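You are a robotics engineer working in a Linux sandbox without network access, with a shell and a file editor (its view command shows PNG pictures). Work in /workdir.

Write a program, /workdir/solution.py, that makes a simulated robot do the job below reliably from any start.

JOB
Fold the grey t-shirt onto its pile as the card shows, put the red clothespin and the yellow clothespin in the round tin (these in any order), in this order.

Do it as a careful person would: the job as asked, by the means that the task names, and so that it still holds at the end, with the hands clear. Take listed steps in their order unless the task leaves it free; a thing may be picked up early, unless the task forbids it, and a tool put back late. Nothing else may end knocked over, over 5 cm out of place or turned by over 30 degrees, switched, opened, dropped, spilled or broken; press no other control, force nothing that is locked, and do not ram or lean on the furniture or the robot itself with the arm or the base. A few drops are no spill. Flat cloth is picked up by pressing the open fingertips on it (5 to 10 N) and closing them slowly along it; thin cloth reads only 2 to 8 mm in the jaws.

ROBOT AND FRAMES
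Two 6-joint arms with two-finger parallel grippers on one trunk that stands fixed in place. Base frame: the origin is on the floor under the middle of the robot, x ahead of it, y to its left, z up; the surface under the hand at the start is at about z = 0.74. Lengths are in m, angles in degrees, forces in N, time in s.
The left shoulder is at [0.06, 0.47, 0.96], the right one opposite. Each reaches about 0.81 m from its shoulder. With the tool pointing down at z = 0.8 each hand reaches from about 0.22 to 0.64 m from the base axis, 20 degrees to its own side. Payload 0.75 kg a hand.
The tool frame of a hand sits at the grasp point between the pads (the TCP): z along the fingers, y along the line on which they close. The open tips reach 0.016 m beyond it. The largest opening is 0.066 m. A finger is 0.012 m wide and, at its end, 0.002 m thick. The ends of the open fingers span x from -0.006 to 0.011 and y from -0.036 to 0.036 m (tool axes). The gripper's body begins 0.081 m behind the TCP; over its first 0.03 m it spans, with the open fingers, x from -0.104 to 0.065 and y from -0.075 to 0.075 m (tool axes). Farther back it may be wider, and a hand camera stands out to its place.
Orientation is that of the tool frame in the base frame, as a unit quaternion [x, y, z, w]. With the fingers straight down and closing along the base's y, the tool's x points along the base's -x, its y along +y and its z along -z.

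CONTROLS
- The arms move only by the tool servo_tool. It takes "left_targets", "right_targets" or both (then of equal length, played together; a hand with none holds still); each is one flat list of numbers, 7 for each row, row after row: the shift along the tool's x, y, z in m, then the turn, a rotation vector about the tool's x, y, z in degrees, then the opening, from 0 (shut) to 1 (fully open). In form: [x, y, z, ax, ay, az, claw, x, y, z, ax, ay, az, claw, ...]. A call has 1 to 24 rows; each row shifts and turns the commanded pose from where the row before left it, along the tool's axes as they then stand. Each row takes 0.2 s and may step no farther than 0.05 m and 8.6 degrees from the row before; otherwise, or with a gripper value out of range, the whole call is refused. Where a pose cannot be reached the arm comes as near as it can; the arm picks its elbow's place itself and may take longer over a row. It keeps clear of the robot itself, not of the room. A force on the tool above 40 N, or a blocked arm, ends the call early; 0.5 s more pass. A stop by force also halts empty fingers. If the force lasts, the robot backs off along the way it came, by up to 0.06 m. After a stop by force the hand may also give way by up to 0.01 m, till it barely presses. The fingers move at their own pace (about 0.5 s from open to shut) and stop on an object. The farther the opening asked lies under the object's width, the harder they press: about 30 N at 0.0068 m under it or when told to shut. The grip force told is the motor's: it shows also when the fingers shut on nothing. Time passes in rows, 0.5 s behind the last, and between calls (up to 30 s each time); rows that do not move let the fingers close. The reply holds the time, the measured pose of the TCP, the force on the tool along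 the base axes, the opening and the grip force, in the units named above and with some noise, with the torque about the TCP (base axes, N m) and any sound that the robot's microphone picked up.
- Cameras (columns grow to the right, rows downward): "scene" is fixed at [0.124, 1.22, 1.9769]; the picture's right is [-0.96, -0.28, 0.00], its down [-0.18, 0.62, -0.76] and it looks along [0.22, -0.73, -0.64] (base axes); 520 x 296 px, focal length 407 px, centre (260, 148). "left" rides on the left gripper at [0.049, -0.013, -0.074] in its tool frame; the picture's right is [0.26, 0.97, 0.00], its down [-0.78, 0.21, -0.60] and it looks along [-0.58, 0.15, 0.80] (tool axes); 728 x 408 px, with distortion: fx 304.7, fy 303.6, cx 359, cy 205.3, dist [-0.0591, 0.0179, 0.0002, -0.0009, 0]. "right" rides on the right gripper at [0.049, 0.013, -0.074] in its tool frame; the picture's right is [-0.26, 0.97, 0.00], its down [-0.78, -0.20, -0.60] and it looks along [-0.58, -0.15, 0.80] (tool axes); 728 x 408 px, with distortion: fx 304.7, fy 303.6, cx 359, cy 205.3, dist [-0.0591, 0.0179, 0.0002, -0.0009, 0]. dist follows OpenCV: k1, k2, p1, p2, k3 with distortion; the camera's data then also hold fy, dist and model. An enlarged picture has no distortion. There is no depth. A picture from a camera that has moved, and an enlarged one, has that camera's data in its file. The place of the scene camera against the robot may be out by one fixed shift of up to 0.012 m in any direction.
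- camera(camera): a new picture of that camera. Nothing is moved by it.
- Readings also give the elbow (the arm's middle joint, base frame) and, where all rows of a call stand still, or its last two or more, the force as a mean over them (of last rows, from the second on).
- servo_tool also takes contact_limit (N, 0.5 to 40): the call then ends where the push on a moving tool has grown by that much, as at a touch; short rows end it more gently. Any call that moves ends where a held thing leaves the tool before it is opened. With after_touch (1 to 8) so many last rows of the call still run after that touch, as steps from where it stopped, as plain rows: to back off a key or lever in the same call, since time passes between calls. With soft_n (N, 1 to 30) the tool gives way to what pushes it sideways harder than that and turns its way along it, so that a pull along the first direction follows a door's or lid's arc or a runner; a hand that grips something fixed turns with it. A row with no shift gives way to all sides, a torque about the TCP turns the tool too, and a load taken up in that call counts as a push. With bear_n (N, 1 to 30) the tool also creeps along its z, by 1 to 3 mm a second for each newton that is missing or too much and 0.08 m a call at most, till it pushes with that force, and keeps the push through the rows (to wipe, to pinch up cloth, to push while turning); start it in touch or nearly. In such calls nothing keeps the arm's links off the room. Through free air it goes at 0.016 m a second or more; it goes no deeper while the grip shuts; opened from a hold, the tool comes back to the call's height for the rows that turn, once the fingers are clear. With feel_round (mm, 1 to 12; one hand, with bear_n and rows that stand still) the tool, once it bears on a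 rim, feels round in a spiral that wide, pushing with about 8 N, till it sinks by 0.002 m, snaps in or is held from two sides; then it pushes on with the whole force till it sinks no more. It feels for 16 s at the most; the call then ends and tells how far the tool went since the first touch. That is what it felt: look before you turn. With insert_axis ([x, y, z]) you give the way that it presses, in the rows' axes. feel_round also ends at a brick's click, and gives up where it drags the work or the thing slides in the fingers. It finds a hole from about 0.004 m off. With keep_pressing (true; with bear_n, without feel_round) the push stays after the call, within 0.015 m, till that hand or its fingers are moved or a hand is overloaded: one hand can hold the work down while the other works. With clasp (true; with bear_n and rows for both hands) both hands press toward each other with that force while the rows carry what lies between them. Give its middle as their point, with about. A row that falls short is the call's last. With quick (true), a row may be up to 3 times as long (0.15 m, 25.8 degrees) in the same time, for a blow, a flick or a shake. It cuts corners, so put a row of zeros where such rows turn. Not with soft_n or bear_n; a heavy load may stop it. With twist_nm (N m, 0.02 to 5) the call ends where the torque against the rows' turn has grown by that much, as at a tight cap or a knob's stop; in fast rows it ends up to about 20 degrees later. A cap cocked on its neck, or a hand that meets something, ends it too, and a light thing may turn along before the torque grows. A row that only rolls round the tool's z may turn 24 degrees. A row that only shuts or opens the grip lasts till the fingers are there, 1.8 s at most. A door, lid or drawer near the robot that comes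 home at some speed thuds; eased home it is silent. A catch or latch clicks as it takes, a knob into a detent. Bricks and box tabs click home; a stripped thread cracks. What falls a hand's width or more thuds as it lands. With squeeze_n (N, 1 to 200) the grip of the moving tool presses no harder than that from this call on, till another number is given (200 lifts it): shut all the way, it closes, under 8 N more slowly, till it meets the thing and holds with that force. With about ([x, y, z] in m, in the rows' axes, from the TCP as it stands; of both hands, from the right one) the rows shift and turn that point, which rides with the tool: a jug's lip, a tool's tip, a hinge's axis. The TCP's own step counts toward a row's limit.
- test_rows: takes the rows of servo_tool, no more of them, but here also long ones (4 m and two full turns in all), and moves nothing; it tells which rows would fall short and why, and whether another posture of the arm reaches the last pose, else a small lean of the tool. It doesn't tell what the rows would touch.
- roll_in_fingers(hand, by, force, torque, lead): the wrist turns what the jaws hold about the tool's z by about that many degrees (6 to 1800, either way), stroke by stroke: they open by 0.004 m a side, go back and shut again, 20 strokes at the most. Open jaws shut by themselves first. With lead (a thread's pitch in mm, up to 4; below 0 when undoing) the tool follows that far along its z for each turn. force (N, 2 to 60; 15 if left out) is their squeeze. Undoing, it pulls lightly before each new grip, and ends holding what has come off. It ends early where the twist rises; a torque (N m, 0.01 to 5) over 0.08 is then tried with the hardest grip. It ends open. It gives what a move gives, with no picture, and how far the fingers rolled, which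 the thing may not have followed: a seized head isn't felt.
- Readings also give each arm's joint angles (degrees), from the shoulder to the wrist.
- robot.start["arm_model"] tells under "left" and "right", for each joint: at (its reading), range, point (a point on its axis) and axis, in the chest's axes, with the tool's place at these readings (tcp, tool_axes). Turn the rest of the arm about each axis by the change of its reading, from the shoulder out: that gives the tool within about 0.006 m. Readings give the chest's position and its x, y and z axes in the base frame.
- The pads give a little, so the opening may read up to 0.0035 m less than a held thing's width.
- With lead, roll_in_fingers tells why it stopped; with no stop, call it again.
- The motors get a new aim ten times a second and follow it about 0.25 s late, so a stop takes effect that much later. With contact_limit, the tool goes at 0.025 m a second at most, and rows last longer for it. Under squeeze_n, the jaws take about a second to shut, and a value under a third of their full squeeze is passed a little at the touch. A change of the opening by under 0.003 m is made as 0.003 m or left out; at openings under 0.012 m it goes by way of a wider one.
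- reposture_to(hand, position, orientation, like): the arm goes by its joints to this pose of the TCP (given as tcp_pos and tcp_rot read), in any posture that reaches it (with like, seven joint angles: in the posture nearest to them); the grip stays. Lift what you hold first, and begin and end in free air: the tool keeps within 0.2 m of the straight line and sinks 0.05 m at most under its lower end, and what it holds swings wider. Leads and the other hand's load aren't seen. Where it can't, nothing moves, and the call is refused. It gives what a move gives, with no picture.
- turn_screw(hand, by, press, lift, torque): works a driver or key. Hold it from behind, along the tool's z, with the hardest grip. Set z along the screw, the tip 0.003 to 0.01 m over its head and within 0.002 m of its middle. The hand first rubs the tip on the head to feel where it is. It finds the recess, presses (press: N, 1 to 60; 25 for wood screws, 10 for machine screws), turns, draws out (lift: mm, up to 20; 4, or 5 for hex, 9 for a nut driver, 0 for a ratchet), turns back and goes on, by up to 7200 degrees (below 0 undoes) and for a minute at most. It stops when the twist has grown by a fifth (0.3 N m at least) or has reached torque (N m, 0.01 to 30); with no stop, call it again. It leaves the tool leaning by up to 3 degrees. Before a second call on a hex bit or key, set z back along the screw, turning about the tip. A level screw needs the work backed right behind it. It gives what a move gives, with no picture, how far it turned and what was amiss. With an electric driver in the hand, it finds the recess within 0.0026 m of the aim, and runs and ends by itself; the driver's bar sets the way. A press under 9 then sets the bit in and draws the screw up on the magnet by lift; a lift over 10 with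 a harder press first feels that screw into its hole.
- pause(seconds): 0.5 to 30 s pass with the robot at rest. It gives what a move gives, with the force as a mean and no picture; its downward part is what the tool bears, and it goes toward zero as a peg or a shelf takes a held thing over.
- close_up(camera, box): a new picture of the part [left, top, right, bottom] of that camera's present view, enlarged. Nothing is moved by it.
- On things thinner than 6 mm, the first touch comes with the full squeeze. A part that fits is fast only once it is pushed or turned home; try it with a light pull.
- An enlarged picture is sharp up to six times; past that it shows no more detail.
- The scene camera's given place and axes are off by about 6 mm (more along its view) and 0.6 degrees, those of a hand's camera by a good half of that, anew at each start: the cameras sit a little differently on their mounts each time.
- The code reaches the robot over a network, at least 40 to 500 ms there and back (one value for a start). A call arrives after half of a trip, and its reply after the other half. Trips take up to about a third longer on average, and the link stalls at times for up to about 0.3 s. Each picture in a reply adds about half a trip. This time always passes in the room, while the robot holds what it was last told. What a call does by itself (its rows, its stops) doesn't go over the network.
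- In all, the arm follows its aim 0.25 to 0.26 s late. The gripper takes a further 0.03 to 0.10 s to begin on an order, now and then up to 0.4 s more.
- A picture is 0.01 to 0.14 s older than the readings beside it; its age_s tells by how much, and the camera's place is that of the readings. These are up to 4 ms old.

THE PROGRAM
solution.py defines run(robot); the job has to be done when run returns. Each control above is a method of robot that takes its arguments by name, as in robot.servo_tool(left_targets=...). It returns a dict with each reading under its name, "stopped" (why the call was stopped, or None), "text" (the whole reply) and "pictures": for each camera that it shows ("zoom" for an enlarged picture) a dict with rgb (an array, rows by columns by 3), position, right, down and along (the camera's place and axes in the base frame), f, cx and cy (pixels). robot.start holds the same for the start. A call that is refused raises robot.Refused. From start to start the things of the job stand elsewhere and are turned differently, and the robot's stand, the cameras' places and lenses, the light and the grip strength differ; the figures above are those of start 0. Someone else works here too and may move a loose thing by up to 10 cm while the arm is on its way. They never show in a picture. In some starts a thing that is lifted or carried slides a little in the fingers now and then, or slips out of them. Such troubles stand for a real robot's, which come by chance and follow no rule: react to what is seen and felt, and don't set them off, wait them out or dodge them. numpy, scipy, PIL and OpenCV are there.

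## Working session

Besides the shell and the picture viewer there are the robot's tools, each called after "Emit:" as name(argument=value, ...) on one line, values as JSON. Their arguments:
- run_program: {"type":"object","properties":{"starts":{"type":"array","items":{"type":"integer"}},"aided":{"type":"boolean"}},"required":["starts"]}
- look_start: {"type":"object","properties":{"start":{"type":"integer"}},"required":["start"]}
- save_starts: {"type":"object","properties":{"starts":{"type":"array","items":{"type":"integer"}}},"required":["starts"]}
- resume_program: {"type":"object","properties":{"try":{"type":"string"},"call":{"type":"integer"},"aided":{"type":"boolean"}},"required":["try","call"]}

Start 0 reads:
t: 0.0
left_tcp_pos: [0.3701, 0.1922, 1.0113]
left_tcp_rot: [0.002, 1.0, 0.005, -0.006]
left_force: [0.6, -0.2, 0.4]
left_wrist_torque: [0.01, 0.0, -0.01]
left_opening: 0.0661
left_grasp_force: 0.1
left_joint angles: [41.8, 12.1, 0.0, 83.6, 0.1, 85.3, 41.6]
left_elbow: [0.15, 0.3889, 1.241]
right_tcp_pos: [0.3426, -0.0808, 0.97]
right_tcp_rot: [-0.001, 1.0, -0.006, -0.004]
right_force: [-0.8, 0.1, 0.1]
right_wrist_torque: [-0.04, 0.03, -0.02]
right_opening: 0.0661
right_grasp_force: 0.1
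right_joint angles: [54.0, 26.2, 0.0, 70.2, 0.0, 84.5, 53.8]
right_elbow: [0.169, -0.32, 1.2031]
chest position: [0.0001, 0.0001, 0.96]
chest axes: [[1.0, 0.0, 0.0], [0.0, 1.0, 0.0], [0.0, 0.0, 1.0]]
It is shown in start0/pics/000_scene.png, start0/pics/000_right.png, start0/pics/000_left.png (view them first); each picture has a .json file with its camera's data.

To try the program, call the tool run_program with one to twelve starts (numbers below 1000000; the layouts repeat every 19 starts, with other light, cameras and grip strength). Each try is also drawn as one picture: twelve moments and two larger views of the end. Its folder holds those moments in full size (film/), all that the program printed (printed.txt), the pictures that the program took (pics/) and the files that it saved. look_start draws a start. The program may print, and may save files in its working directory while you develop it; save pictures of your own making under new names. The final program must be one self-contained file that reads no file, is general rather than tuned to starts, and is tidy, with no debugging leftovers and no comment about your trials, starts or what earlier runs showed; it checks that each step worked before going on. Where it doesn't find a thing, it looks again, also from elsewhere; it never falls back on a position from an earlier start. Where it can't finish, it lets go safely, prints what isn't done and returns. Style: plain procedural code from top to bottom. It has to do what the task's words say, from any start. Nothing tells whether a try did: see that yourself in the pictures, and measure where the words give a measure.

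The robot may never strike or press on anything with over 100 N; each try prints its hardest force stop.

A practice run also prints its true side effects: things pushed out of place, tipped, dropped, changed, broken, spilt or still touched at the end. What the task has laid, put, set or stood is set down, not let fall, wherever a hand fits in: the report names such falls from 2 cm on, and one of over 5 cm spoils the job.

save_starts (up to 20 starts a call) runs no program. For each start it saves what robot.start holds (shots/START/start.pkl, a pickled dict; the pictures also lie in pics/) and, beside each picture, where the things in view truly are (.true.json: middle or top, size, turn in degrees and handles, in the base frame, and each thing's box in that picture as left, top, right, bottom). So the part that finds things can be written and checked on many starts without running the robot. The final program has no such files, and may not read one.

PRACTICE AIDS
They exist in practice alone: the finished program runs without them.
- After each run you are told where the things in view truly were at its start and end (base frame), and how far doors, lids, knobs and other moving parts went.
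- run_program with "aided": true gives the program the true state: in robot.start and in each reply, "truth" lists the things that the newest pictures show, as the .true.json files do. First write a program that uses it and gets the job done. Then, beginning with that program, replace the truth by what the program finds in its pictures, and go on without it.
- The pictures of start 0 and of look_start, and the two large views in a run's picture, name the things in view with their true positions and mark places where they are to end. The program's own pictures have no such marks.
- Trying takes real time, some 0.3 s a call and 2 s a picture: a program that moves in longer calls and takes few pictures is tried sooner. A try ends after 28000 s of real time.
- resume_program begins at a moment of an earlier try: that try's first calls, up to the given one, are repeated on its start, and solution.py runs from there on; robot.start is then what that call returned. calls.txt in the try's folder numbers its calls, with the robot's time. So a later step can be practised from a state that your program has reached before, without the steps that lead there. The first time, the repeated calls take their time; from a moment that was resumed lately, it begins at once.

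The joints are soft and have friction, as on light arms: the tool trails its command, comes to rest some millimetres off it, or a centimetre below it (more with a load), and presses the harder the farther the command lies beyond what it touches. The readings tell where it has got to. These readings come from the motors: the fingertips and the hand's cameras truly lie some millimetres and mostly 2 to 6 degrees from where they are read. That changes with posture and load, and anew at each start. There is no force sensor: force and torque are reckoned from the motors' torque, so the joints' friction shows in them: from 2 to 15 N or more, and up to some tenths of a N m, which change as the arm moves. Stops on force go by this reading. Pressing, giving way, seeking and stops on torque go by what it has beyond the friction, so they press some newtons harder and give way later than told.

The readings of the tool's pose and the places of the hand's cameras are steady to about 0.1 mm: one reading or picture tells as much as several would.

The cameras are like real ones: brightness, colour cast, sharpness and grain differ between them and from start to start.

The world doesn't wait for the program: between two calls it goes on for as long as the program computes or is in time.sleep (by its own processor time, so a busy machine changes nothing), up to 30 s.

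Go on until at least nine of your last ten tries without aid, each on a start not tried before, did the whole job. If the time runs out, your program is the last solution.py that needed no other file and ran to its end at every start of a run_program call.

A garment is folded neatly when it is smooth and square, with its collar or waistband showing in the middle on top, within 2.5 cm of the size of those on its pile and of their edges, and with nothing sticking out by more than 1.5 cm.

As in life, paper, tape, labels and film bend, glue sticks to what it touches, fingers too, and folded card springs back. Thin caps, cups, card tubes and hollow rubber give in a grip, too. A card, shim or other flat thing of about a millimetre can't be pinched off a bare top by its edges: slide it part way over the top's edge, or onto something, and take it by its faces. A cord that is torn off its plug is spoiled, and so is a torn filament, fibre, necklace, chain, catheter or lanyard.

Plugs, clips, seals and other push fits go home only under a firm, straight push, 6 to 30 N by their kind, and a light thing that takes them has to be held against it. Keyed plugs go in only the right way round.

```bash
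cd /workdir; ls -laR . | head -50; cat start0/pics/*.json; nproc; free -g; python3 -V
```

```text
.:
total 16
drwxr-xr-x  4 agent agent 4096 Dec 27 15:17 .
drwxr-xr-x 22 root  root  4096 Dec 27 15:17 ..
drwxr-xr-x  2 agent agent 4096 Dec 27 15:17 pics
drwxr-xr-x  3 agent agent 4096 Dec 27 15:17 start0

./pics:
total 8
drwxr-xr-x 2 agent agent 4096 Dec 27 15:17 .
drwxr-xr-x 4 agent agent 4096 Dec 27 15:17 ..

./start0:
total 12
drwxr-xr-x 3 agent agent 4096 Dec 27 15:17 .
drwxr-xr-x 4 agent agent 4096 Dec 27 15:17 ..
drwxr-xr-x 2 agent agent 4096 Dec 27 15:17 pics

./start0/pics:
total 896
drwxr-xr-x 2 agent agent   4096 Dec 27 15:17 .
drwxr-xr-x 3 agent agent   4096 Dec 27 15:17 ..
-rw-r--r-- 1 agent agent    277 Jan  1  1970 000_left.json
-rw-r--r-- 1 agent agent 339146 Jan  1  1970 000_left.png
-rw-r--r-- 1 agent agent    279 Jan  1  1970 000_right.json
-rw-r--r-- 1 agent agent 307740 Jan  1  1970 000_right.png
-rw-r--r-- 1 agent agent    196 Jan  1  1970 000_scene.json
-rw-r--r-- 1 agent agent 244275 Jan  1  1970 000_scene.png
{"position": [0.3219, 0.1787, 1.0865], "right": [-0.2523, 0.9675, 0.0134], "down": [0.7842, 0.1962, 0.5888], "along": [0.5669, 0.1591, -0.8083], "f": 304.7, "cx": 359.0, "cy": 205.3, "fy": 303.6, "dist": [-0.0591, 0.0179, 0.0002, -0.0009, 0], "model": "radial", "age_s": 0.037}{"position": [0.2949, -0.067, 1.0439], "right": [0.2532, 0.9673, -0.0132], "down": [0.7814, -0.1966, 0.5922], "along": [0.5702, -0.1603, -0.8058], "f": 304.7, "cx": 359.0, "cy": 205.3, "fy": 303.6, "dist": [-0.0591, 0.0179, 0.0002, -0.0009, 0], "model": "radial", "age_s": 0.032}{"position": [0.124, 1.22, 1.9769], "right": [-0.9587, -0.2845, 0.0], "down": [-0.1834, 0.6182, -0.7643], "along": [0.2174, -0.7327, -0.6449], "f": 406.6, "cx": 260.0, "cy": 148.0, "age_s": 0.117}2
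               total        used        free      shared  buff/cache   available
Mem:               3           0           3           0           0           3
Swap:              0           0           0
Python 3.13.15
```

View /workdir/start0/pics/000_scene.png

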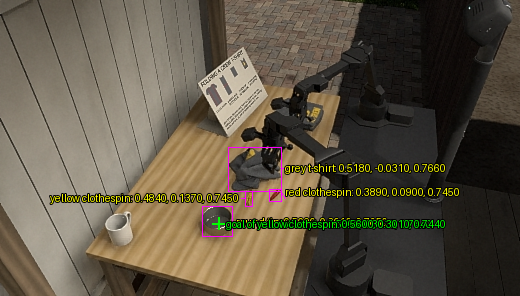

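View /workdir/start0/pics/000_left.png

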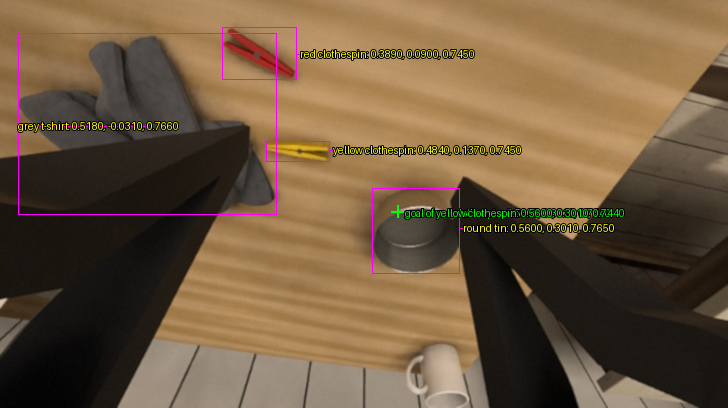

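View /workdir/start0/pics/000_right.png

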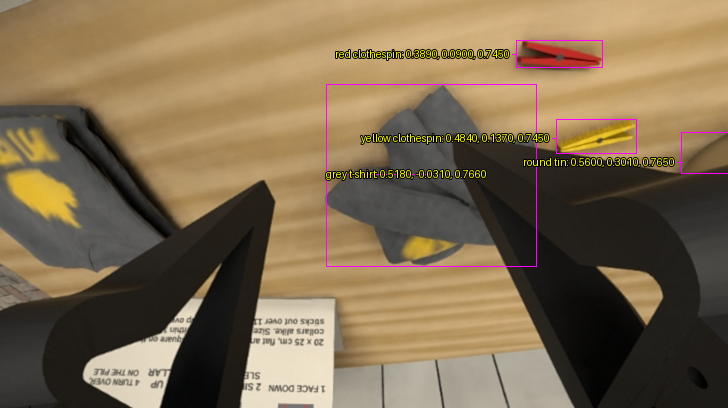

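Emit:
save_starts(starts=[0,1,2,3,4,5,6,7,8,9,10,11,12,13,14,15,16,17,18])

```text
shots/0: start.pkl, pics/000_scene.true.json, pics/000_right.true.json, pics/000_left.true.json
shots/1: start.pkl, pics/000_scene.true.json, pics/000_right.true.json, pics/000_left.true.json
shots/2: start.pkl, pics/000_scene.true.json, pics/000_right.true.json, pics/000_left.true.json
shots/3: start.pkl, pics/000_scene.true.json, pics/000_right.true.json, pics/000_left.true.json
shots/4: start.pkl, pics/000_scene.true.json, pics/000_right.true.json, pics/000_left.true.json
shots/5: start.pkl, pics/000_scene.true.json, pics/000_right.true.json, pics/000_left.true.json
shots/6: start.pkl, pics/000_scene.true.json, pics/000_right.true.json, pics/000_left.true.json
shots/7: start.pkl, pics/000_scene.true.json, pics/000_right.true.json, pics/000_left.true.json
shots/8: start.pkl, pics/000_scene.true.json, pics/000_right.true.json, pics/000_left.true.json
shots/9: start.pkl, pics/000_scene.true.json, pics/000_right.true.json, pics/000_left.true.json
shots/10: start.pkl, pics/000_scene.true.json, pics/000_right.true.json, pics/000_left.true.json
shots/11: start.pkl, pics/000_scene.true.json, pics/000_right.true.json, pics/000_left.true.json
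shots/12: start.pkl, pics/000_scene.true.json, pics/000_right.true.json, pics/000_left.true.json
shots/13: start.pkl, pics/000_scene.true.json, pics/000_right.true.json, pics/000_left.true.json
shots/14: start.pkl, pics/000_scene.true.json, pics/000_right.true.json, pics/000_left.true.json
shots/15: start.pkl, pics/000_scene.true.json, pics/000_right.true.json, pics/000_left.true.json
shots/16: start.pkl, pics/000_scene.true.json, pics/000_right.true.json, pics/000_left.true.json
shots/17: start.pkl, pics/000_scene.true.json, pics/000_right.true.json, pics/000_left.true.json
shots/18: start.pkl, pics/000_scene.true.json, pics/000_right.true.json, pics/000_left.true.json
```

```bash
cd /workdir; ls -R shots | head -40; cat shots/0/pics/*.true.json; pip list 2>/dev/null
```

```text
shots:
0
1
10
11
12
13
14
15
16
17
18
2
3
4
5
6
7
8
9

shots/0:
pics
start.pkl

shots/0/pics:
000_left.json
000_left.png
000_left.true.json
000_right.json
000_right.png
000_right.true.json
000_scene.json
000_scene.png
000_scene.true.json

shots/1:
pics
start.pkl

{"time_s": 0.0, "things": [{"name": "grey t-shirt", "centre": [0.518, -0.031, 0.766], "corners": [[0.475, -0.158, 0.77], [0.638, -0.042, 0.743], [0.562, 0.112, 0.748], [0.391, -0.016, 0.745]], "top_z": 0.82, "own_corners": [[0.459, -0.032, 0.746], [0.501, 0.002, 0.742], [0.515, -0.066, 0.741], [0.571, 0.105, 0.747]], "lies_open": 0.2, "neck": [0.57, -0.011, 0.742], "box": [18, 33, 276, 214]}, {"name": "red clothespin", "centre": [0.389, 0.09, 0.745], "size": [0.072, 0.017, 0.011], "yaw": 71.0, "tilt": 0, "foot_top_z": [0.74, 0.751], "box": [222, 27, 296, 79]}, {"name": "tin", "top": [0.56, 0.301, 0.744], "size": [0.074, 0.074], "yaw": -118.0}, {"name": "yellow clothespin", "centre": [0.484, 0.137, 0.745], "size": [0.072, 0.017, 0.011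], "yaw": -85.0, "tilt": 0, "foot_top_z": [0.74, 0.751], "box": [266, 141, 329, 161]}, {"name": "round tin", "centre": [0.56, 0.301, 0.765], "size": [0.112, 0.109, 0.05], "yaw": -118.0, "tilt": 0, "foot_top_z": [0.74, 0.79], "box": [372, 188, 459, 273]}]}{"time_s": 0.0, "things": [{"name": "grey t-shirt", "centre": [0.518, -0.031, 0.766], "corners": [[0.475, -0.158, 0.77], [0.638, -0.042, 0.743], [0.562, 0.112, 0.748], [0.391, -0.016, 0.745]], "top_z": 0.82, "own_corners": [[0.459, -0.032, 0.746], [0.501, 0.002, 0.742], [0.515, -0.066, 0.741], [0.571, 0.105, 0.747]], "lies_open": 0.2, "neck": [0.57, -0.011, 0.742], "box": [326, 84, 536, 266]}, {"name": "red clothespin", "centre": [0.389, 0.09, 0.745], "size": [0.072, 0.017, 0.011], "yaw": 71.0, "tilt": 0, "foot_top_z": [0.74, 0.751], "box": [516, 40, 602, 67]}, {"name": "tin", "top": [0.56, 0.301, 0.744], "size": [0.074, 0.074], "yaw": -118.0}, {"name": "yellow clothespin", "centre": [0.484, 0.137, 0.745], "size": [0.072, 0.017, 0.011], "yaw": -85.0, "tilt": 0, "foot_top_z": [0.74, 0.751], "box": [556, 119, 636, 153]}, {"name": "round tin", "centre": [0.56, 0.301, 0.765], "size": [0.112, 0.109, 0.05], "yaw": -118.0, "tilt": 0, "foot_top_z": [0.74, 0.79], "box": [681, 132, 729, 173]}]}{"time_s": 0.0, "things": [{"name": "grey t-shirt", "centre": [0.518, -0.031, 0.766], "corners": [[0.475, -0.158, 0.77], [0.638, -0.042, 0.743], [0.562, 0.112, 0.748], [0.391, -0.016, 0.745]], "top_z": 0.82, "own_corners": [[0.459, -0.032, 0.746], [0.501, 0.002, 0.742], [0.515, -0.066, 0.741], [0.571, 0.105, 0.747]], "lies_open": 0.2, "neck": [0.57, -0.011, 0.742], "box": [228, 147, 281, 191]}, {"name": "red clothespin", "centre": [0.389, 0.09, 0.745], "size": [0.072, 0.017, 0.011], "yaw": 71.0, "tilt": 0, "foot_top_z": [0.74, 0.751], "box":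 [269, 189, 281, 201]}, {"name": "tin", "top": [0.56, 0.301, 0.744], "size": [0.074, 0.074], "yaw": -118.0}, {"name": "yellow clothespin", "centre": [0.484, 0.137, 0.745], "size": [0.072, 0.017, 0.011], "yaw": -85.0, "tilt": 0, "foot_top_z": [0.74, 0.751], "box": [245, 191, 252, 206]}, {"name": "round tin", "centre": [0.56, 0.301, 0.765], "size": [0.112, 0.109, 0.05], "yaw": -118.0, "tilt": 0, "foot_top_z": [0.74, 0.79], "box": [202, 206, 232, 236]}]}
```

```bash
cd /workdir; python3 -c "
import pickle, json
import numpy as np
s=pickle.load(open('shots/0/start.pkl','rb'))
for k,v in s.items():
    if k=='pictures':
        for c,p in v.items(): print(c,{a:(b if a!='rgb' else b.shape) for a,b in p.items()})
    else: print(k,':',v)
for i in range(19):
    t=json.load(open(f'shots/{i}/pics/000_scene.true.json'))
    print(i)
    for th in t['things']: print('   ',{k:v for k,v in th.items() if k not in('box',)})
"; python3 -c "
import cv2, scipy, numpy, PIL; print(cv2.__version__, scipy.__version__, numpy.__version__, PIL.__version__)"; python3 -c "import matplotlib" ; python3 -c "import mujoco"; which gcc g++ tesseract
```

```text
stopped : None
text : t: 0.0
left_tcp_pos: [0.3701, 0.1922, 1.0113]
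left_tcp_rot: [0.002, 1.0, 0.005, -0.006]
left_force: [0.6, -0.2, 0.4]
left_wrist_torque: [0.01, 0.0, -0.01]
left_opening: 0.0661
left_grasp_force: 0.1
left_joint angles: [41.8, 12.1, 0.0, 83.6, 0.1, 85.3, 41.6]
left_elbow: [0.15, 0.3889, 1.241]
right_tcp_pos: [0.3426, -0.0808, 0.97]
right_tcp_rot: [-0.001, 1.0, -0.006, -0.004]
right_force: [-0.8, 0.1, 0.1]
right_wrist_torque: [-0.04, 0.03, -0.02]
right_opening: 0.0661
right_grasp_force: 0.1
right_joint angles: [54.0, 26.2, 0.0, 70.2, 0.0, 84.5, 53.8]
right_elbow: [0.169, -0.32, 1.2031]
chest position: [0.0001, 0.0001, 0.96]
chest axes: [[1.0, 0.0, 0.0], [0.0, 1.0, 0.0], [0.0, 0.0, 1.0]]
t : 0.0
left_tcp_pos : [0.3701, 0.1922, 1.0113]
left_tcp_rot : [0.002, 1.0, 0.005, -0.006]
left_force : [0.6, -0.2, 0.4]
left_wrist_torque : [0.01, 0.0, -0.01]
left_opening : 0.0661
left_grasp_force : 0.1
left_joint angles : [41.8, 12.1, 0.0, 83.6, 0.1, 85.3, 41.6]
left_elbow : [0.15, 0.3889, 1.241]
right_tcp_pos : [0.3426, -0.0808, 0.97]
right_tcp_rot : [-0.001, 1.0, -0.006, -0.004]
right_force : [-0.8, 0.1, 0.1]
right_wrist_torque : [-0.04, 0.03, -0.02]
right_opening : 0.0661
right_grasp_force : 0.1
right_joint angles : [54.0, 26.2, 0.0, 70.2, 0.0, 84.5, 53.8]
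right_elbow : [0.169, -0.32, 1.2031]
chest position : [0.0001, 0.0001, 0.96]
chest axes : [[1.0, 0.0, 0.0], [0.0, 1.0, 0.0], [0.0, 0.0, 1.0]]
scene {'position': array([0.124 , 1.22  , 1.9769]), 'right': array([-0.9587, -0.2845,  0.    ]), 'down': array([-0.1834,  0.6182, -0.7643]), 'along': array([ 0.2174, -0.7327, -0.6449]), 'f': 406.6, 'cx': 260.0, 'cy': 148.0, 'age_s': 0.117, 'rgb': (296, 520, 3)}
right {'position': array([ 0.2949, -0.067 ,  1.0439]), 'right': array([ 0.2532,  0.9673, -0.0132]), 'down': array([ 0.7814, -0.1966,  0.5922]), 'along': array([ 0.5702, -0.1603, -0.8058]), 'f': 304.7, 'cx': 359.0, 'cy': 205.3, 'fy': 303.6, 'dist': array([-0.0591,  0.0179,  0.0002, -0.0009,  0.    ]), 'model': 'radial', 'age_s': 0.032, 'rgb': (408, 728, 3)}
left {'position': array([0.3219, 0.1787, 1.0865]), 'right': array([-0.2523,  0.9675,  0.0134]), 'down': array([0.7842, 0.1962, 0.5888]), 'along': array([ 0.5669,  0.1591, -0.8083]), 'f': 304.7, 'cx': 359.0, 'cy': 205.3, 'fy': 303.6, 'dist': array([-0.0591,  0.0179,  0.0002, -0.0009,  0.    ]), 'model': 'radial', 'age_s': 0.037, 'rgb': (408, 728, 3)}
arm_model : {'left': {'at': [41.83, 12.08, 0.01, 83.61, 0.08, 85.25, 41.57], 'range': [[-175.0, 175.0], [-104.0, 70.0], [0.0, 0.0], [2.0, 178.0], [-175.0, 175.0], [-105.0, 126.0], [-175.0, 175.0]], 'point': [[0.06, 0.47, -0.048], [0.06, 0.47, 0.0], [0.06, 0.47, 0.0], [0.1502, 0.3893, 0.2809], [0.2985, 0.2566, 0.261], [0.3726, 0.1902, 0.2511], [0.3712, 0.1912, 0.1464]], 'axis': [[0.0, 0.0, -1.0], [0.6669, 0.7451, 0.0], [0.0, 0.0, 0.0], [0.6669, 0.7451, 0.0], [-0.7414, 0.6636, 0.0992], [0.6668, 0.7452, -0.0014], [0.0133, -0.0099, 0.9999]], 'slides': [False, False, False, False, False, False, False], 'tcp': [0.37, 0.1922, 0.0514], 'tool_axes': [[-0.9999, 0.0036, 0.0125], [0.0037,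 0.9999, 0.0099], [-0.0125, 0.0099, -0.9999]]}, 'right': {'at': [54.01, 26.21, 0.0, 70.16, -0.01, 84.5, 53.82], 'range': [[-175.0, 175.0], [-104.0, 70.0], [0.0, 0.0], [2.0, 178.0], [-175.0, 175.0], [-105.0, 126.0], [-175.0, 175.0]], 'point': [[0.06, -0.47, -0.048], [0.06, -0.47, 0.0], [0.06, -0.47, 0.0], [0.1692, -0.3196, 0.2429], [0.286, -0.1587, 0.2207], [0.3444, -0.0783, 0.2096], [0.3435, -0.0796, 0.1048]], 'axis': [[0.0, 0.0, 1.0], [-0.8091, 0.5876, 0.0], [0.0, 0.0, 0.0], [-0.8091, 0.5876, 0.0], [0.584, 0.8042, -0.111], [-0.8092, 0.5876, -0.0001], [-0.0089, -0.0124, -0.9999]], 'slides': [False, False, False, False, False, False, False], 'tcp': [0.3427, -0.0808, 0.0099], 'tool_axes': [[-1.0, -0.0025, 0.0081], [-0.0026, 0.9999, -0.0124], [-0.0081, -0.0124, -0.9999]]}}
0
    {'name': 'grey t-shirt', 'centre': [0.518, -0.031, 0.766], 'corners': [[0.475, -0.158, 0.77], [0.638, -0.042, 0.743], [0.562, 0.112, 0.748], [0.391, -0.016, 0.745]], 'top_z': 0.82, 'own_corners': [[0.459, -0.032, 0.746], [0.501, 0.002, 0.742], [0.515, -0.066, 0.741], [0.571, 0.105, 0.747]], 'lies_open': 0.2, 'neck': [0.57, -0.011, 0.742]}
    {'name': 'red clothespin', 'centre': [0.389, 0.09, 0.745], 'size': [0.072, 0.017, 0.011], 'yaw': 71.0, 'tilt': 0, 'foot_top_z': [0.74, 0.751]}
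    {'name': 'tin', 'top': [0.56, 0.301, 0.744], 'size': [0.074, 0.074], 'yaw': -118.0}
    {'name': 'yellow clothespin', 'centre': [0.484, 0.137, 0.745], 'size': [0.072, 0.017, 0.011], 'yaw': -85.0, 'tilt': 0, 'foot_top_z': [0.74, 0.751]}
    {'name': 'round tin', 'centre': [0.56, 0.301, 0.765], 'size': [0.112, 0.109, 0.05], 'yaw': -118.0, 'tilt': 0, 'foot_top_z': [0.74, 0.79]}
1
    {'name': 'grey t-shirt', 'centre': [0.507, -0.268, 0.766], 'corners': [[0.505, -0.402, 0.77], [0.624, -0.242, 0.743], [0.504, -0.119, 0.748], [0.381, -0.293, 0.745]], 'top_z': 0.82, 'own_corners': [[0.451, -0.288, 0.746], [0.48, -0.243, 0.742], [0.515, -0.303, 0.741], [0.515, -0.123, 0.747]], 'lies_open': 0.21, 'neck': [0.55, -0.233, 0.742]}
    {'name': 'red clothespin', 'centre': [0.358, 0.089, 0.745], 'size': [0.072, 0.017, 0.011], 'yaw': -84.0, 'tilt': 0, 'foot_top_z': [0.74, 0.751]}
    {'name': 'tin', 'top': [0.548, 0.172, 0.744], 'size': [0.074, 0.074], 'yaw': -76.0}
    {'name': 'yellow clothespin', 'centre': [0.259, 0.157, 0.745], 'size': [0.072, 0.017, 0.011], 'yaw': 145.0, 'tilt': 0, 'foot_top_z': [0.74, 0.751]}
    {'name': 'round tin', 'centre': [0.548, 0.172, 0.765], 'size': [0.112, 0.109, 0.05], 'yaw': -76.0, 'tilt': 0, 'foot_top_z': [0.74, 0.79]}
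2
    {'name': 'grey t-shirt', 'centre': [0.495, -0.274, 0.766], 'corners': [[0.453, -0.401, 0.769], [0.615, -0.284, 0.743], [0.537, -0.131, 0.748], [0.367, -0.26, 0.745]], 'top_z': 0.82, 'own_corners': [[0.436, -0.276, 0.746], [0.477, -0.242, 0.742], [0.492, -0.309, 0.741], [0.547, -0.138, 0.747]], 'lies_open': 0.21, 'neck': [0.547, -0.253, 0.742]}
    {'name': 'red clothespin', 'centre': [0.245, 0.158, 0.745], 'size': [0.072, 0.017, 0.011], 'yaw': -81.0, 'tilt': 0, 'foot_top_z': [0.74, 0.751]}
    {'name': 'tin', 'top': [0.387, 0.241, 0.744], 'size': [0.074, 0.074], 'yaw': -25.0}
    {'name': 'yellow clothespin', 'centre': [0.369, -0.013, 0.745], 'size': [0.072, 0.017, 0.011], 'yaw': 39.0, 'tilt': 0, 'foot_top_z': [0.74, 0.751]}
    {'name': 'round tin', 'centre': [0.387, 0.241, 0.765], 'size': [0.112, 0.109, 0.05], 'yaw': -25.0, 'tilt': 0, 'foot_top_z': [0.74, 0.79]}
3
    {'name': 'grey t-shirt', 'centre': [0.562, -0.346, 0.766], 'corners': [[0.529, -0.476, 0.77], [0.682, -0.347, 0.743], [0.594, -0.2, 0.748], [0.433, -0.341, 0.745]], 'top_z': 0.82, 'own_corners': [[0.503, -0.352, 0.746], [0.542, -0.315, 0.742], [0.562, -0.381, 0.741], [0.604, -0.206, 0.747]], 'lies_open': 0.2, 'neck': [0.612, -0.321, 0.742]}
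    {'name': 'red clothespin', 'centre': [0.37, -0.082, 0.745], 'size': [0.072, 0.017, 0.011], 'yaw': 146.0, 'tilt': 0, 'foot_top_z': [0.74, 0.751]}
    {'name': 'tin', 'top': [0.524, -0.007, 0.744], 'size': [0.074, 0.074], 'yaw': -113.0}
    {'name': 'yellow clothespin', 'centre': [0.512, 0.132, 0.745], 'size': [0.072, 0.017, 0.011], 'yaw': 173.0, 'tilt': 0, 'foot_top_z': [0.74, 0.751]}
    {'name': 'round tin', 'centre': [0.524, -0.007, 0.765], 'size': [0.112, 0.109, 0.05], 'yaw': -113.0, 'tilt': 0, 'foot_top_z': [0.74, 0.79]}
4
    {'name': 'grey t-shirt', 'centre': [0.553, -0.329, 0.766], 'corners': [[0.559, -0.463, 0.77], [0.668, -0.295, 0.743], [0.54, -0.18, 0.748], [0.428, -0.362, 0.745]], 'top_z': 0.82, 'own_corners': [[0.497, -0.352, 0.746], [0.524, -0.305, 0.742], [0.562, -0.363, 0.741], [0.552, -0.183, 0.747]], 'lies_open': 0.2, 'neck': [0.593, -0.291, 0.742]}
    {'name': 'red clothespin', 'centre': [0.349, 0.113, 0.745], 'size': [0.072, 0.017, 0.011], 'yaw': 78.0, 'tilt': 0, 'foot_top_z': [0.74, 0.751]}
    {'name': 'tin', 'top': [0.525, 0.018, 0.744], 'size': [0.074, 0.074], 'yaw': -124.0}
    {'name': 'yellow clothespin', 'centre': [0.42, -0.115, 0.745], 'size': [0.072, 0.017, 0.011], 'yaw': -172.0, 'tilt': 0, 'foot_top_z': [0.74, 0.751]}
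    {'name': 'round tin', 'centre': [0.525, 0.018, 0.765], 'size': [0.112, 0.109, 0.05], 'yaw': -124.0, 'tilt': 0, 'foot_top_z': [0.74, 0.79]}
5
    {'name': 'grey t-shirt', 'centre': [0.393, -0.339, 0.766], 'corners': [[0.445, -0.462, 0.77], [0.489, -0.267, 0.743], [0.33, -0.203, 0.748], [0.287, -0.413, 0.745]], 'top_z': 0.82, 'own_corners': [[0.349, -0.379, 0.746], [0.358, -0.326, 0.742], [0.414, -0.367, 0.741], [0.342, -0.202, 0.747]], 'lies_open': 0.2, 'neck': [0.418, -0.289, 0.742]}
    {'name': 'red clothespin', 'centre': [0.3, 0.171, 0.745], 'size': [0.072, 0.017, 0.011], 'yaw': -67.0, 'tilt': 0, 'foot_top_z': [0.74, 0.751]}
    {'name': 'tin', 'top': [0.541, 0.054, 0.744], 'size': [0.074, 0.074], 'yaw': -85.0}
    {'name': 'yellow clothespin', 'centre': [0.284, 0.062, 0.745], 'size': [0.072, 0.017, 0.011], 'yaw': 93.0, 'tilt': 0, 'foot_top_z': [0.74, 0.751]}
    {'name': 'round tin', 'centre': [0.541, 0.054, 0.765], 'size': [0.112, 0.109, 0.05], 'yaw': -85.0, 'tilt': 0, 'foot_top_z': [0.74, 0.79]}
    {'name': 'folded grey t-shirt', 'centre': [0.435, -0.629, 0.771], 'size': [0.215, 0.244, 0.021], 'yaw': -100.0, 'tilt': 0, 'foot_top_z': [0.761, 0.781]}
    {'name': 'folded grey t-shirt', 'centre': [0.433, -0.632, 0.75], 'size': [0.215, 0.244, 0.021], 'yaw': -102.0, 'tilt': 0, 'foot_top_z': [0.738, 0.762]}
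6
    {'name': 'grey t-shirt', 'centre': [0.471, -0.2, 0.766], 'corners': [[0.492, -0.333, 0.77], [0.582, -0.154, 0.743], [0.443, -0.054, 0.748], [0.351, -0.246, 0.745]], 'top_z': 0.82, 'own_corners': [[0.419, -0.229, 0.746], [0.441, -0.18, 0.742], [0.485, -0.233, 0.741], [0.455, -0.055, 0.747]], 'lies_open': 0.2, 'neck': [0.508, -0.158, 0.742]}
    {'name': 'red clothespin', 'centre': [0.265, 0.316, 0.745], 'size': [0.072, 0.017, 0.011], 'yaw': -11.0, 'tilt': 0, 'foot_top_z': [0.74, 0.751]}
    {'name': 'tin', 'top': [0.456, 0.117, 0.744], 'size': [0.074, 0.074], 'yaw': -61.0}
    {'name': 'yellow clothespin', 'centre': [0.334, 0.075, 0.745], 'size': [0.072, 0.017, 0.011], 'yaw': 91.0, 'tilt': 0, 'foot_top_z': [0.74, 0.751]}
    {'name': 'round tin', 'centre': [0.456, 0.117, 0.765], 'size': [0.112, 0.109, 0.05], 'yaw': -61.0, 'tilt': 0, 'foot_top_z': [0.74, 0.79]}
    {'name': 'folded grey t-shirt', 'centre': [0.419, -0.459, 0.771], 'size': [0.215, 0.244, 0.021], 'yaw': -86.0, 'tilt': 0, 'foot_top_z': [0.761, 0.781]}
    {'name': 'folded grey t-shirt', 'centre': [0.418, -0.453, 0.75], 'size': [0.215, 0.244, 0.021], 'yaw': -89.0, 'tilt': 0, 'foot_top_z': [0.738, 0.762]}
7
    {'name': 'grey t-shirt', 'centre': [0.521, -0.232, 0.766], 'corners': [[0.511, -0.365, 0.77], [0.639, -0.211, 0.743], [0.525, -0.082, 0.748], [0.393, -0.25, 0.745]], 'top_z': 0.82, 'own_corners': [[0.463, -0.248, 0.746], [0.495, -0.205, 0.742], [0.526, -0.266, 0.741], [0.537, -0.087, 0.747]], 'lies_open': 0.21, 'neck': [0.565, -0.199, 0.742]}
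    {'name': 'red clothespin', 'centre': [0.525, 0.098, 0.745], 'size': [0.072, 0.017, 0.011], 'yaw': 32.0, 'tilt': 0, 'foot_top_z': [0.74, 0.751]}
    {'name': 'tin', 'top': [0.527, -0.009, 0.744], 'size': [0.074, 0.074], 'yaw': -79.0}
    {'name': 'yellow clothespin', 'centre': [0.39, 0.082, 0.745], 'size': [0.072, 0.017, 0.011], 'yaw': 57.0, 'tilt': 0, 'foot_top_z': [0.74, 0.751]}
    {'name': 'round tin', 'centre': [0.527, -0.009, 0.765], 'size': [0.112, 0.109, 0.05], 'yaw': -79.0, 'tilt': 0, 'foot_top_z': [0.74, 0.79]}
8
    {'name': 'grey t-shirt', 'centre': [0.418, -0.226, 0.766], 'corners': [[0.422, -0.36, 0.77], [0.533, -0.193, 0.743], [0.406, -0.077, 0.748], [0.293, -0.258, 0.745]], 'top_z': 0.82, 'own_corners': [[0.362, -0.248, 0.746], [0.389, -0.202, 0.742], [0.427, -0.26, 0.741], [0.418, -0.08, 0.747]], 'lies_open': 0.2, 'neck': [0.458, -0.189, 0.742]}
    {'name': 'red clothespin', 'centre': [0.341, 0.11, 0.745], 'size': [0.072, 0.017, 0.011], 'yaw': 111.0, 'tilt': 0, 'foot_top_z': [0.74, 0.751]}
    {'name': 'tin', 'top': [0.547, 0.176, 0.744], 'size': [0.074, 0.074], 'yaw': 56.0}
    {'name': 'yellow clothespin', 'centre': [0.283, 0.031, 0.745], 'size': [0.072, 0.017, 0.011], 'yaw': 107.0, 'tilt': 0, 'foot_top_z': [0.74, 0.751]}
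    {'name': 'round tin', 'centre': [0.547, 0.176, 0.765], 'size': [0.112, 0.109, 0.05], 'yaw': 56.0, 'tilt': 0, 'foot_top_z': [0.74, 0.79]}
9
    {'name': 'grey t-shirt', 'centre': [0.545, -0.155, 0.766], 'corners': [[0.6, -0.277, 0.769], [0.64, -0.081, 0.743], [0.479, -0.021, 0.748], [0.441, -0.231, 0.745]], 'top_z': 0.82, 'own_corners': [[0.502, -0.196, 0.746], [0.51, -0.143, 0.742], [0.566, -0.183, 0.741], [0.491, -0.019, 0.747]], 'lies_open': 0.21, 'neck': [0.569, -0.105, 0.742]}
    {'name': 'red clothespin', 'centre': [0.351, -0.019, 0.745], 'size': [0.072, 0.017, 0.011], 'yaw': -1.0, 'tilt': 0, 'foot_top_z': [0.74, 0.751]}
    {'name': 'tin', 'top': [0.588, 0.106, 0.744], 'size': [0.074, 0.074], 'yaw': -57.0}
    {'name': 'yellow clothespin', 'centre': [0.318, 0.235, 0.745], 'size': [0.072, 0.017, 0.011], 'yaw': 120.0, 'tilt': 0, 'foot_top_z': [0.74, 0.751]}
    {'name': 'round tin', 'centre': [0.588, 0.106, 0.765], 'size': [0.112, 0.109, 0.05], 'yaw': -57.0, 'tilt': 0, 'foot_top_z': [0.74, 0.79]}
10
    {'name': 'grey t-shirt', 'centre': [0.441, -0.359, 0.766], 'corners': [[0.42, -0.491, 0.77], [0.561, -0.349, 0.743], [0.459, -0.21, 0.748], [0.312, -0.365, 0.745]], 'top_z': 0.82, 'own_corners': [[0.382, -0.37, 0.746], [0.418, -0.329, 0.742], [0.444, -0.394, 0.741], [0.47, -0.216, 0.747]], 'lies_open': 0.2, 'neck': [0.488, -0.33, 0.742]}
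    {'name': 'red clothespin', 'centre': [0.387, -0.061, 0.745], 'size': [0.072, 0.017, 0.011], 'yaw': -148.0, 'tilt': 0, 'foot_top_z': [0.74, 0.751]}
    {'name': 'tin', 'top': [0.518, 0.034, 0.744], 'size': [0.074, 0.074], 'yaw': -67.0}
    {'name': 'yellow clothespin', 'centre': [0.267, 0.029, 0.745], 'size': [0.072, 0.017, 0.011], 'yaw': 36.0, 'tilt': 0, 'foot_top_z': [0.74, 0.751]}
    {'name': 'round tin', 'centre': [0.518, 0.034, 0.765], 'size': [0.112, 0.109, 0.05], 'yaw': -67.0, 'tilt': 0, 'foot_top_z': [0.74, 0.79]}
11
    {'name': 'grey t-shirt', 'centre': [0.633, -0.266, 0.766], 'corners': [[0.667, -0.395, 0.769], [0.739, -0.209, 0.743], [0.59, -0.123, 0.748], [0.518, -0.324, 0.745]], 'top_z': 0.82, 'own_corners': [[0.584, -0.3, 0.746], [0.6, -0.249, 0.742], [0.65, -0.297, 0.741], [0.602, -0.123, 0.747]], 'lies_open': 0.2, 'neck': [0.665, -0.22, 0.742]}
    {'name': 'red clothespin', 'centre': [0.403, 0.067, 0.745], 'size': [0.072, 0.017, 0.011], 'yaw': 99.0, 'tilt': 0, 'foot_top_z': [0.74, 0.751]}
    {'name': 'yellow clothespin', 'centre': [0.305, 0.034, 0.745], 'size': [0.072, 0.017, 0.011], 'yaw': -60.0, 'tilt': 0, 'foot_top_z': [0.74, 0.751]}
    {'name': 'folded grey t-shirt', 'centre': [0.492, -0.518, 0.771], 'size': [0.215, 0.244, 0.021], 'yaw': -72.0, 'tilt': 0, 'foot_top_z': [0.761, 0.781]}
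    {'name': 'folded grey t-shirt', 'centre': [0.49, -0.509, 0.75], 'size': [0.215, 0.244, 0.021], 'yaw': -75.0, 'tilt': 0, 'foot_top_z': [0.738, 0.762]}
    {'name': 'round tin', 'centre': [0.675, 0.164, 0.765], 'size': [0.112, 0.109, 0.05], 'yaw': -56.0, 'tilt': 0, 'foot_top_z': [0.74, 0.79]}
12
    {'name': 'grey t-shirt', 'centre': [0.509, -0.125, 0.766], 'corners': [[0.459, -0.249, 0.77], [0.628, -0.142, 0.743], [0.56, 0.015, 0.748], [0.382, -0.103, 0.745]], 'top_z': 0.82, 'own_corners': [[0.449, -0.123, 0.746], [0.493, -0.091, 0.742], [0.504, -0.16, 0.741], [0.569, 0.008, 0.747]], 'lies_open': 0.2, 'neck': [0.561, -0.108, 0.742]}
    {'name': 'red clothespin', 'centre': [0.337, 0.134, 0.745], 'size': [0.072, 0.017, 0.011], 'yaw': -138.0, 'tilt': 0, 'foot_top_z': [0.74, 0.751]}
    {'name': 'tin', 'top': [0.53, 0.222, 0.744], 'size': [0.074, 0.074], 'yaw': -105.0}
    {'name': 'yellow clothespin', 'centre': [0.326, 0.21, 0.745], 'size': [0.072, 0.017, 0.011], 'yaw': -6.0, 'tilt': 0, 'foot_top_z': [0.74, 0.751]}
    {'name': 'round tin', 'centre': [0.53, 0.222, 0.765], 'size': [0.112, 0.109, 0.05], 'yaw': -105.0, 'tilt': 0, 'foot_top_z': [0.74, 0.79]}
13
    {'name': 'grey t-shirt', 'centre': [0.505, -0.242, 0.766], 'corners': [[0.504, -0.376, 0.769], [0.622, -0.215, 0.743], [0.501, -0.093, 0.748], [0.379, -0.268, 0.745]], 'top_z': 0.82, 'own_corners': [[0.449, -0.262, 0.746], [0.478, -0.217, 0.742], [0.513, -0.276, 0.741], [0.513, -0.096, 0.747]], 'lies_open': 0.21, 'neck': [0.548, -0.207, 0.742]}
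    {'name': 'red clothespin', 'centre': [0.347, 0.102, 0.745], 'size': [0.072, 0.017, 0.011], 'yaw': 156.0, 'tilt': 0, 'foot_top_z': [0.74, 0.751]}
    {'name': 'tin', 'top': [0.634, 0.203, 0.744], 'size': [0.074, 0.074], 'yaw': -77.0}
    {'name': 'yellow clothespin', 'centre': [0.504, 0.162, 0.745], 'size': [0.072, 0.017, 0.011], 'yaw': -66.0, 'tilt': 0, 'foot_top_z': [0.74, 0.751]}
    {'name': 'round tin', 'centre': [0.634, 0.203, 0.765], 'size': [0.112, 0.109, 0.05], 'yaw': -77.0, 'tilt': 0, 'foot_top_z': [0.74, 0.79]}
14
    {'name': 'grey t-shirt', 'centre': [0.493, -0.238, 0.766], 'corners': [[0.512, -0.37, 0.77], [0.605, -0.193, 0.743], [0.467, -0.09, 0.748], [0.372, -0.282, 0.745]], 'top_z': 0.82, 'own_corners': [[0.441, -0.265, 0.746], [0.463, -0.216, 0.742], [0.506, -0.27, 0.741], [0.479, -0.092, 0.747]], 'lies_open': 0.2, 'neck': [0.53, -0.196, 0.742]}
    {'name': 'red clothespin', 'centre': [0.516, -0.043, 0.745], 'size': [0.072, 0.017, 0.011], 'yaw': -165.0, 'tilt': 0, 'foot_top_z': [0.74, 0.751]}
    {'name': 'tin', 'top': [0.666, 0.17, 0.744], 'size': [0.074, 0.074], 'yaw': -109.0}
    {'name': 'yellow clothespin', 'centre': [0.482, 0.118, 0.745], 'size': [0.072, 0.017, 0.011], 'yaw': 2.0, 'tilt': 0, 'foot_top_z': [0.74, 0.751]}
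    {'name': 'folded grey t-shirt', 'centre': [0.464, -0.576, 0.771], 'size': [0.215, 0.244, 0.021], 'yaw': -84.0, 'tilt': 0, 'foot_top_z': [0.761, 0.781]}
    {'name': 'folded grey t-shirt', 'centre': [0.465, -0.569, 0.75], 'size': [0.215, 0.244, 0.021], 'yaw': -87.0, 'tilt': 0, 'foot_top_z': [0.738, 0.762]}
    {'name': 'round tin', 'centre': [0.666, 0.17, 0.765], 'size': [0.112, 0.109, 0.05], 'yaw': -109.0, 'tilt': 0, 'foot_top_z': [0.74, 0.79]}
15
    {'name': 'grey t-shirt', 'centre': [0.487, -0.145, 0.766], 'corners': [[0.547, -0.265, 0.77], [0.579, -0.067, 0.743], [0.416, -0.013, 0.748], [0.386, -0.224, 0.745]], 'top_z': 0.82, 'own_corners': [[0.446, -0.188, 0.746], [0.452, -0.134, 0.742], [0.51, -0.171, 0.741], [0.428, -0.011, 0.747]], 'lies_open': 0.2, 'neck': [0.509, -0.094, 0.742]}
    {'name': 'red clothespin', 'centre': [0.473, 0.084, 0.745], 'size': [0.072, 0.017, 0.011], 'yaw': -177.0, 'tilt': 0, 'foot_top_z': [0.74, 0.751]}
    {'name': 'tin', 'top': [0.494, 0.266, 0.744], 'size': [0.074, 0.074], 'yaw': -67.0}
    {'name': 'yellow clothespin', 'centre': [0.316, 0.286, 0.745], 'size': [0.072, 0.017, 0.011], 'yaw': -157.0, 'tilt': 0, 'foot_top_z': [0.74, 0.751]}
    {'name': 'round tin', 'centre': [0.494, 0.266, 0.765], 'size': [0.112, 0.109, 0.05], 'yaw': -67.0, 'tilt': 0, 'foot_top_z': [0.74, 0.79]}
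16
    {'name': 'grey t-shirt', 'centre': [0.488, -0.127, 0.766], 'corners': [[0.483, -0.261, 0.77], [0.606, -0.103, 0.743], [0.488, 0.022, 0.748], [0.361, -0.149, 0.745]], 'top_z': 0.82, 'own_corners': [[0.431, -0.145, 0.746], [0.462, -0.101, 0.742], [0.495, -0.162, 0.741], [0.5, 0.018, 0.747]], 'lies_open': 0.2, 'neck': [0.531, -0.093, 0.742]}
    {'name': 'red clothespin', 'centre': [0.353, 0.315, 0.745], 'size': [0.072, 0.017, 0.011], 'yaw': 38.0, 'tilt': 0, 'foot_top_z': [0.74, 0.751]}
    {'name': 'tin', 'top': [0.597, 0.161, 0.744], 'size': [0.074, 0.074], 'yaw': -80.0}
    {'name': 'yellow clothespin', 'centre': [0.423, 0.179, 0.745], 'size': [0.072, 0.017, 0.011], 'yaw': -116.0, 'tilt': 0, 'foot_top_z': [0.74, 0.751]}
    {'name': 'round tin', 'centre': [0.597, 0.161, 0.765], 'size': [0.112, 0.109, 0.05], 'yaw': -80.0, 'tilt': 0, 'foot_top_z': [0.74, 0.79]}
17
    {'name': 'grey t-shirt', 'centre': [0.563, -0.229, 0.766], 'corners': [[0.618, -0.351, 0.77], [0.658, -0.155, 0.743], [0.497, -0.095, 0.748], [0.459, -0.305, 0.745]], 'top_z': 0.82, 'own_corners': [[0.52, -0.27, 0.746], [0.528, -0.217, 0.742], [0.584, -0.257, 0.741], [0.509, -0.093, 0.747]], 'lies_open': 0.2, 'neck': [0.587, -0.179, 0.742]}
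    {'name': 'red clothespin', 'centre': [0.32, 0.215, 0.745], 'size': [0.072, 0.017, 0.011], 'yaw': 141.0, 'tilt': 0, 'foot_top_z': [0.74, 0.751]}
    {'name': 'tin', 'top': [0.497, 0.018, 0.744], 'size': [0.074, 0.074], 'yaw': 15.0}
    {'name': 'yellow clothespin', 'centre': [0.349, -0.084, 0.745], 'size': [0.072, 0.017, 0.011], 'yaw': 28.0, 'tilt': 0, 'foot_top_z': [0.74, 0.751]}
    {'name': 'round tin', 'centre': [0.497, 0.018, 0.765], 'size': [0.112, 0.109, 0.05], 'yaw': 15.0, 'tilt': 0, 'foot_top_z': [0.74, 0.79]}
18
    {'name': 'grey t-shirt', 'centre': [0.493, -0.131, 0.766], 'corners': [[0.536, -0.257, 0.77], [0.594, -0.066, 0.743], [0.439, 0.009, 0.748], [0.382, -0.197, 0.745]], 'top_z': 0.82, 'own_corners': [[0.446, -0.168, 0.746], [0.459, -0.116, 0.742], [0.511, -0.16, 0.741], [0.451, 0.009, 0.747]], 'lies_open': 0.2, 'neck': [0.521, -0.083, 0.742]}
    {'name': 'red clothespin', 'centre': [0.358, 0.235, 0.745], 'size': [0.072, 0.017, 0.011], 'yaw': 57.0, 'tilt': 0, 'foot_top_z': [0.74, 0.751]}
    {'name': 'tin', 'top': [0.57, 0.186, 0.744], 'size': [0.074, 0.074], 'yaw': -69.0}
    {'name': 'yellow clothespin', 'centre': [0.416, 0.139, 0.745], 'size': [0.072, 0.017, 0.011], 'yaw': -12.0, 'tilt': 0, 'foot_top_z': [0.74, 0.751]}
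    {'name': 'round tin', 'centre': [0.57, 0.186, 0.765], 'size': [0.112, 0.109, 0.05], 'yaw': -69.0, 'tilt': 0, 'foot_top_z': [0.74, 0.79]}
4.12.0 1.16.1 2.3.5 12.3.0Traceback (most recent call last):
  File "<string>", line 1, in <module>
    import matplotlib
ModuleNotFoundError: No module named 'matplotlib'
which: no gcc in (/usr/local/sbin:/usr/local/bin:/usr/sbin:/usr/bin:/sbin:/bin)
which: no g++ in (/usr/local/sbin:/usr/local/bin:/usr/sbin:/usr/bin:/sbin:/bin)
which: no tesseract in (/usr/local/sbin:/usr/local/bin:/usr/sbin:/usr/bin:/sbin:/bin)
```

```bash
cd /workdir; mkdir -p v; python3 -c "
import cv2, numpy as np
ims=[cv2.imread(f'shots/{i}/pics/000_scene.png') for i in range(19)]
print([i.shape for i in ims])
ims.append(ims[0]*0)
for k in range(2):
    a=ims[k*10:k*10+10]+[ims[0]*0]*2
    cv2.imwrite(f'v/sc{k}.png',np.vstack([np.hstack(a[r*3:r*3+3]) for r in range(4)]))
"
```

```text
[(296, 520, 3), (296, 520, 3), (296, 520, 3), (296, 520, 3), (296, 520, 3), (296, 520, 3), (296, 520, 3), (296, 520, 3), (296, 520, 3), (296, 520, 3), (296, 520, 3), (296, 520, 3), (296, 520, 3), (296, 520, 3), (296, 520, 3), (296, 520, 3), (296, 520, 3), (296, 520, 3), (296, 520, 3)]
```

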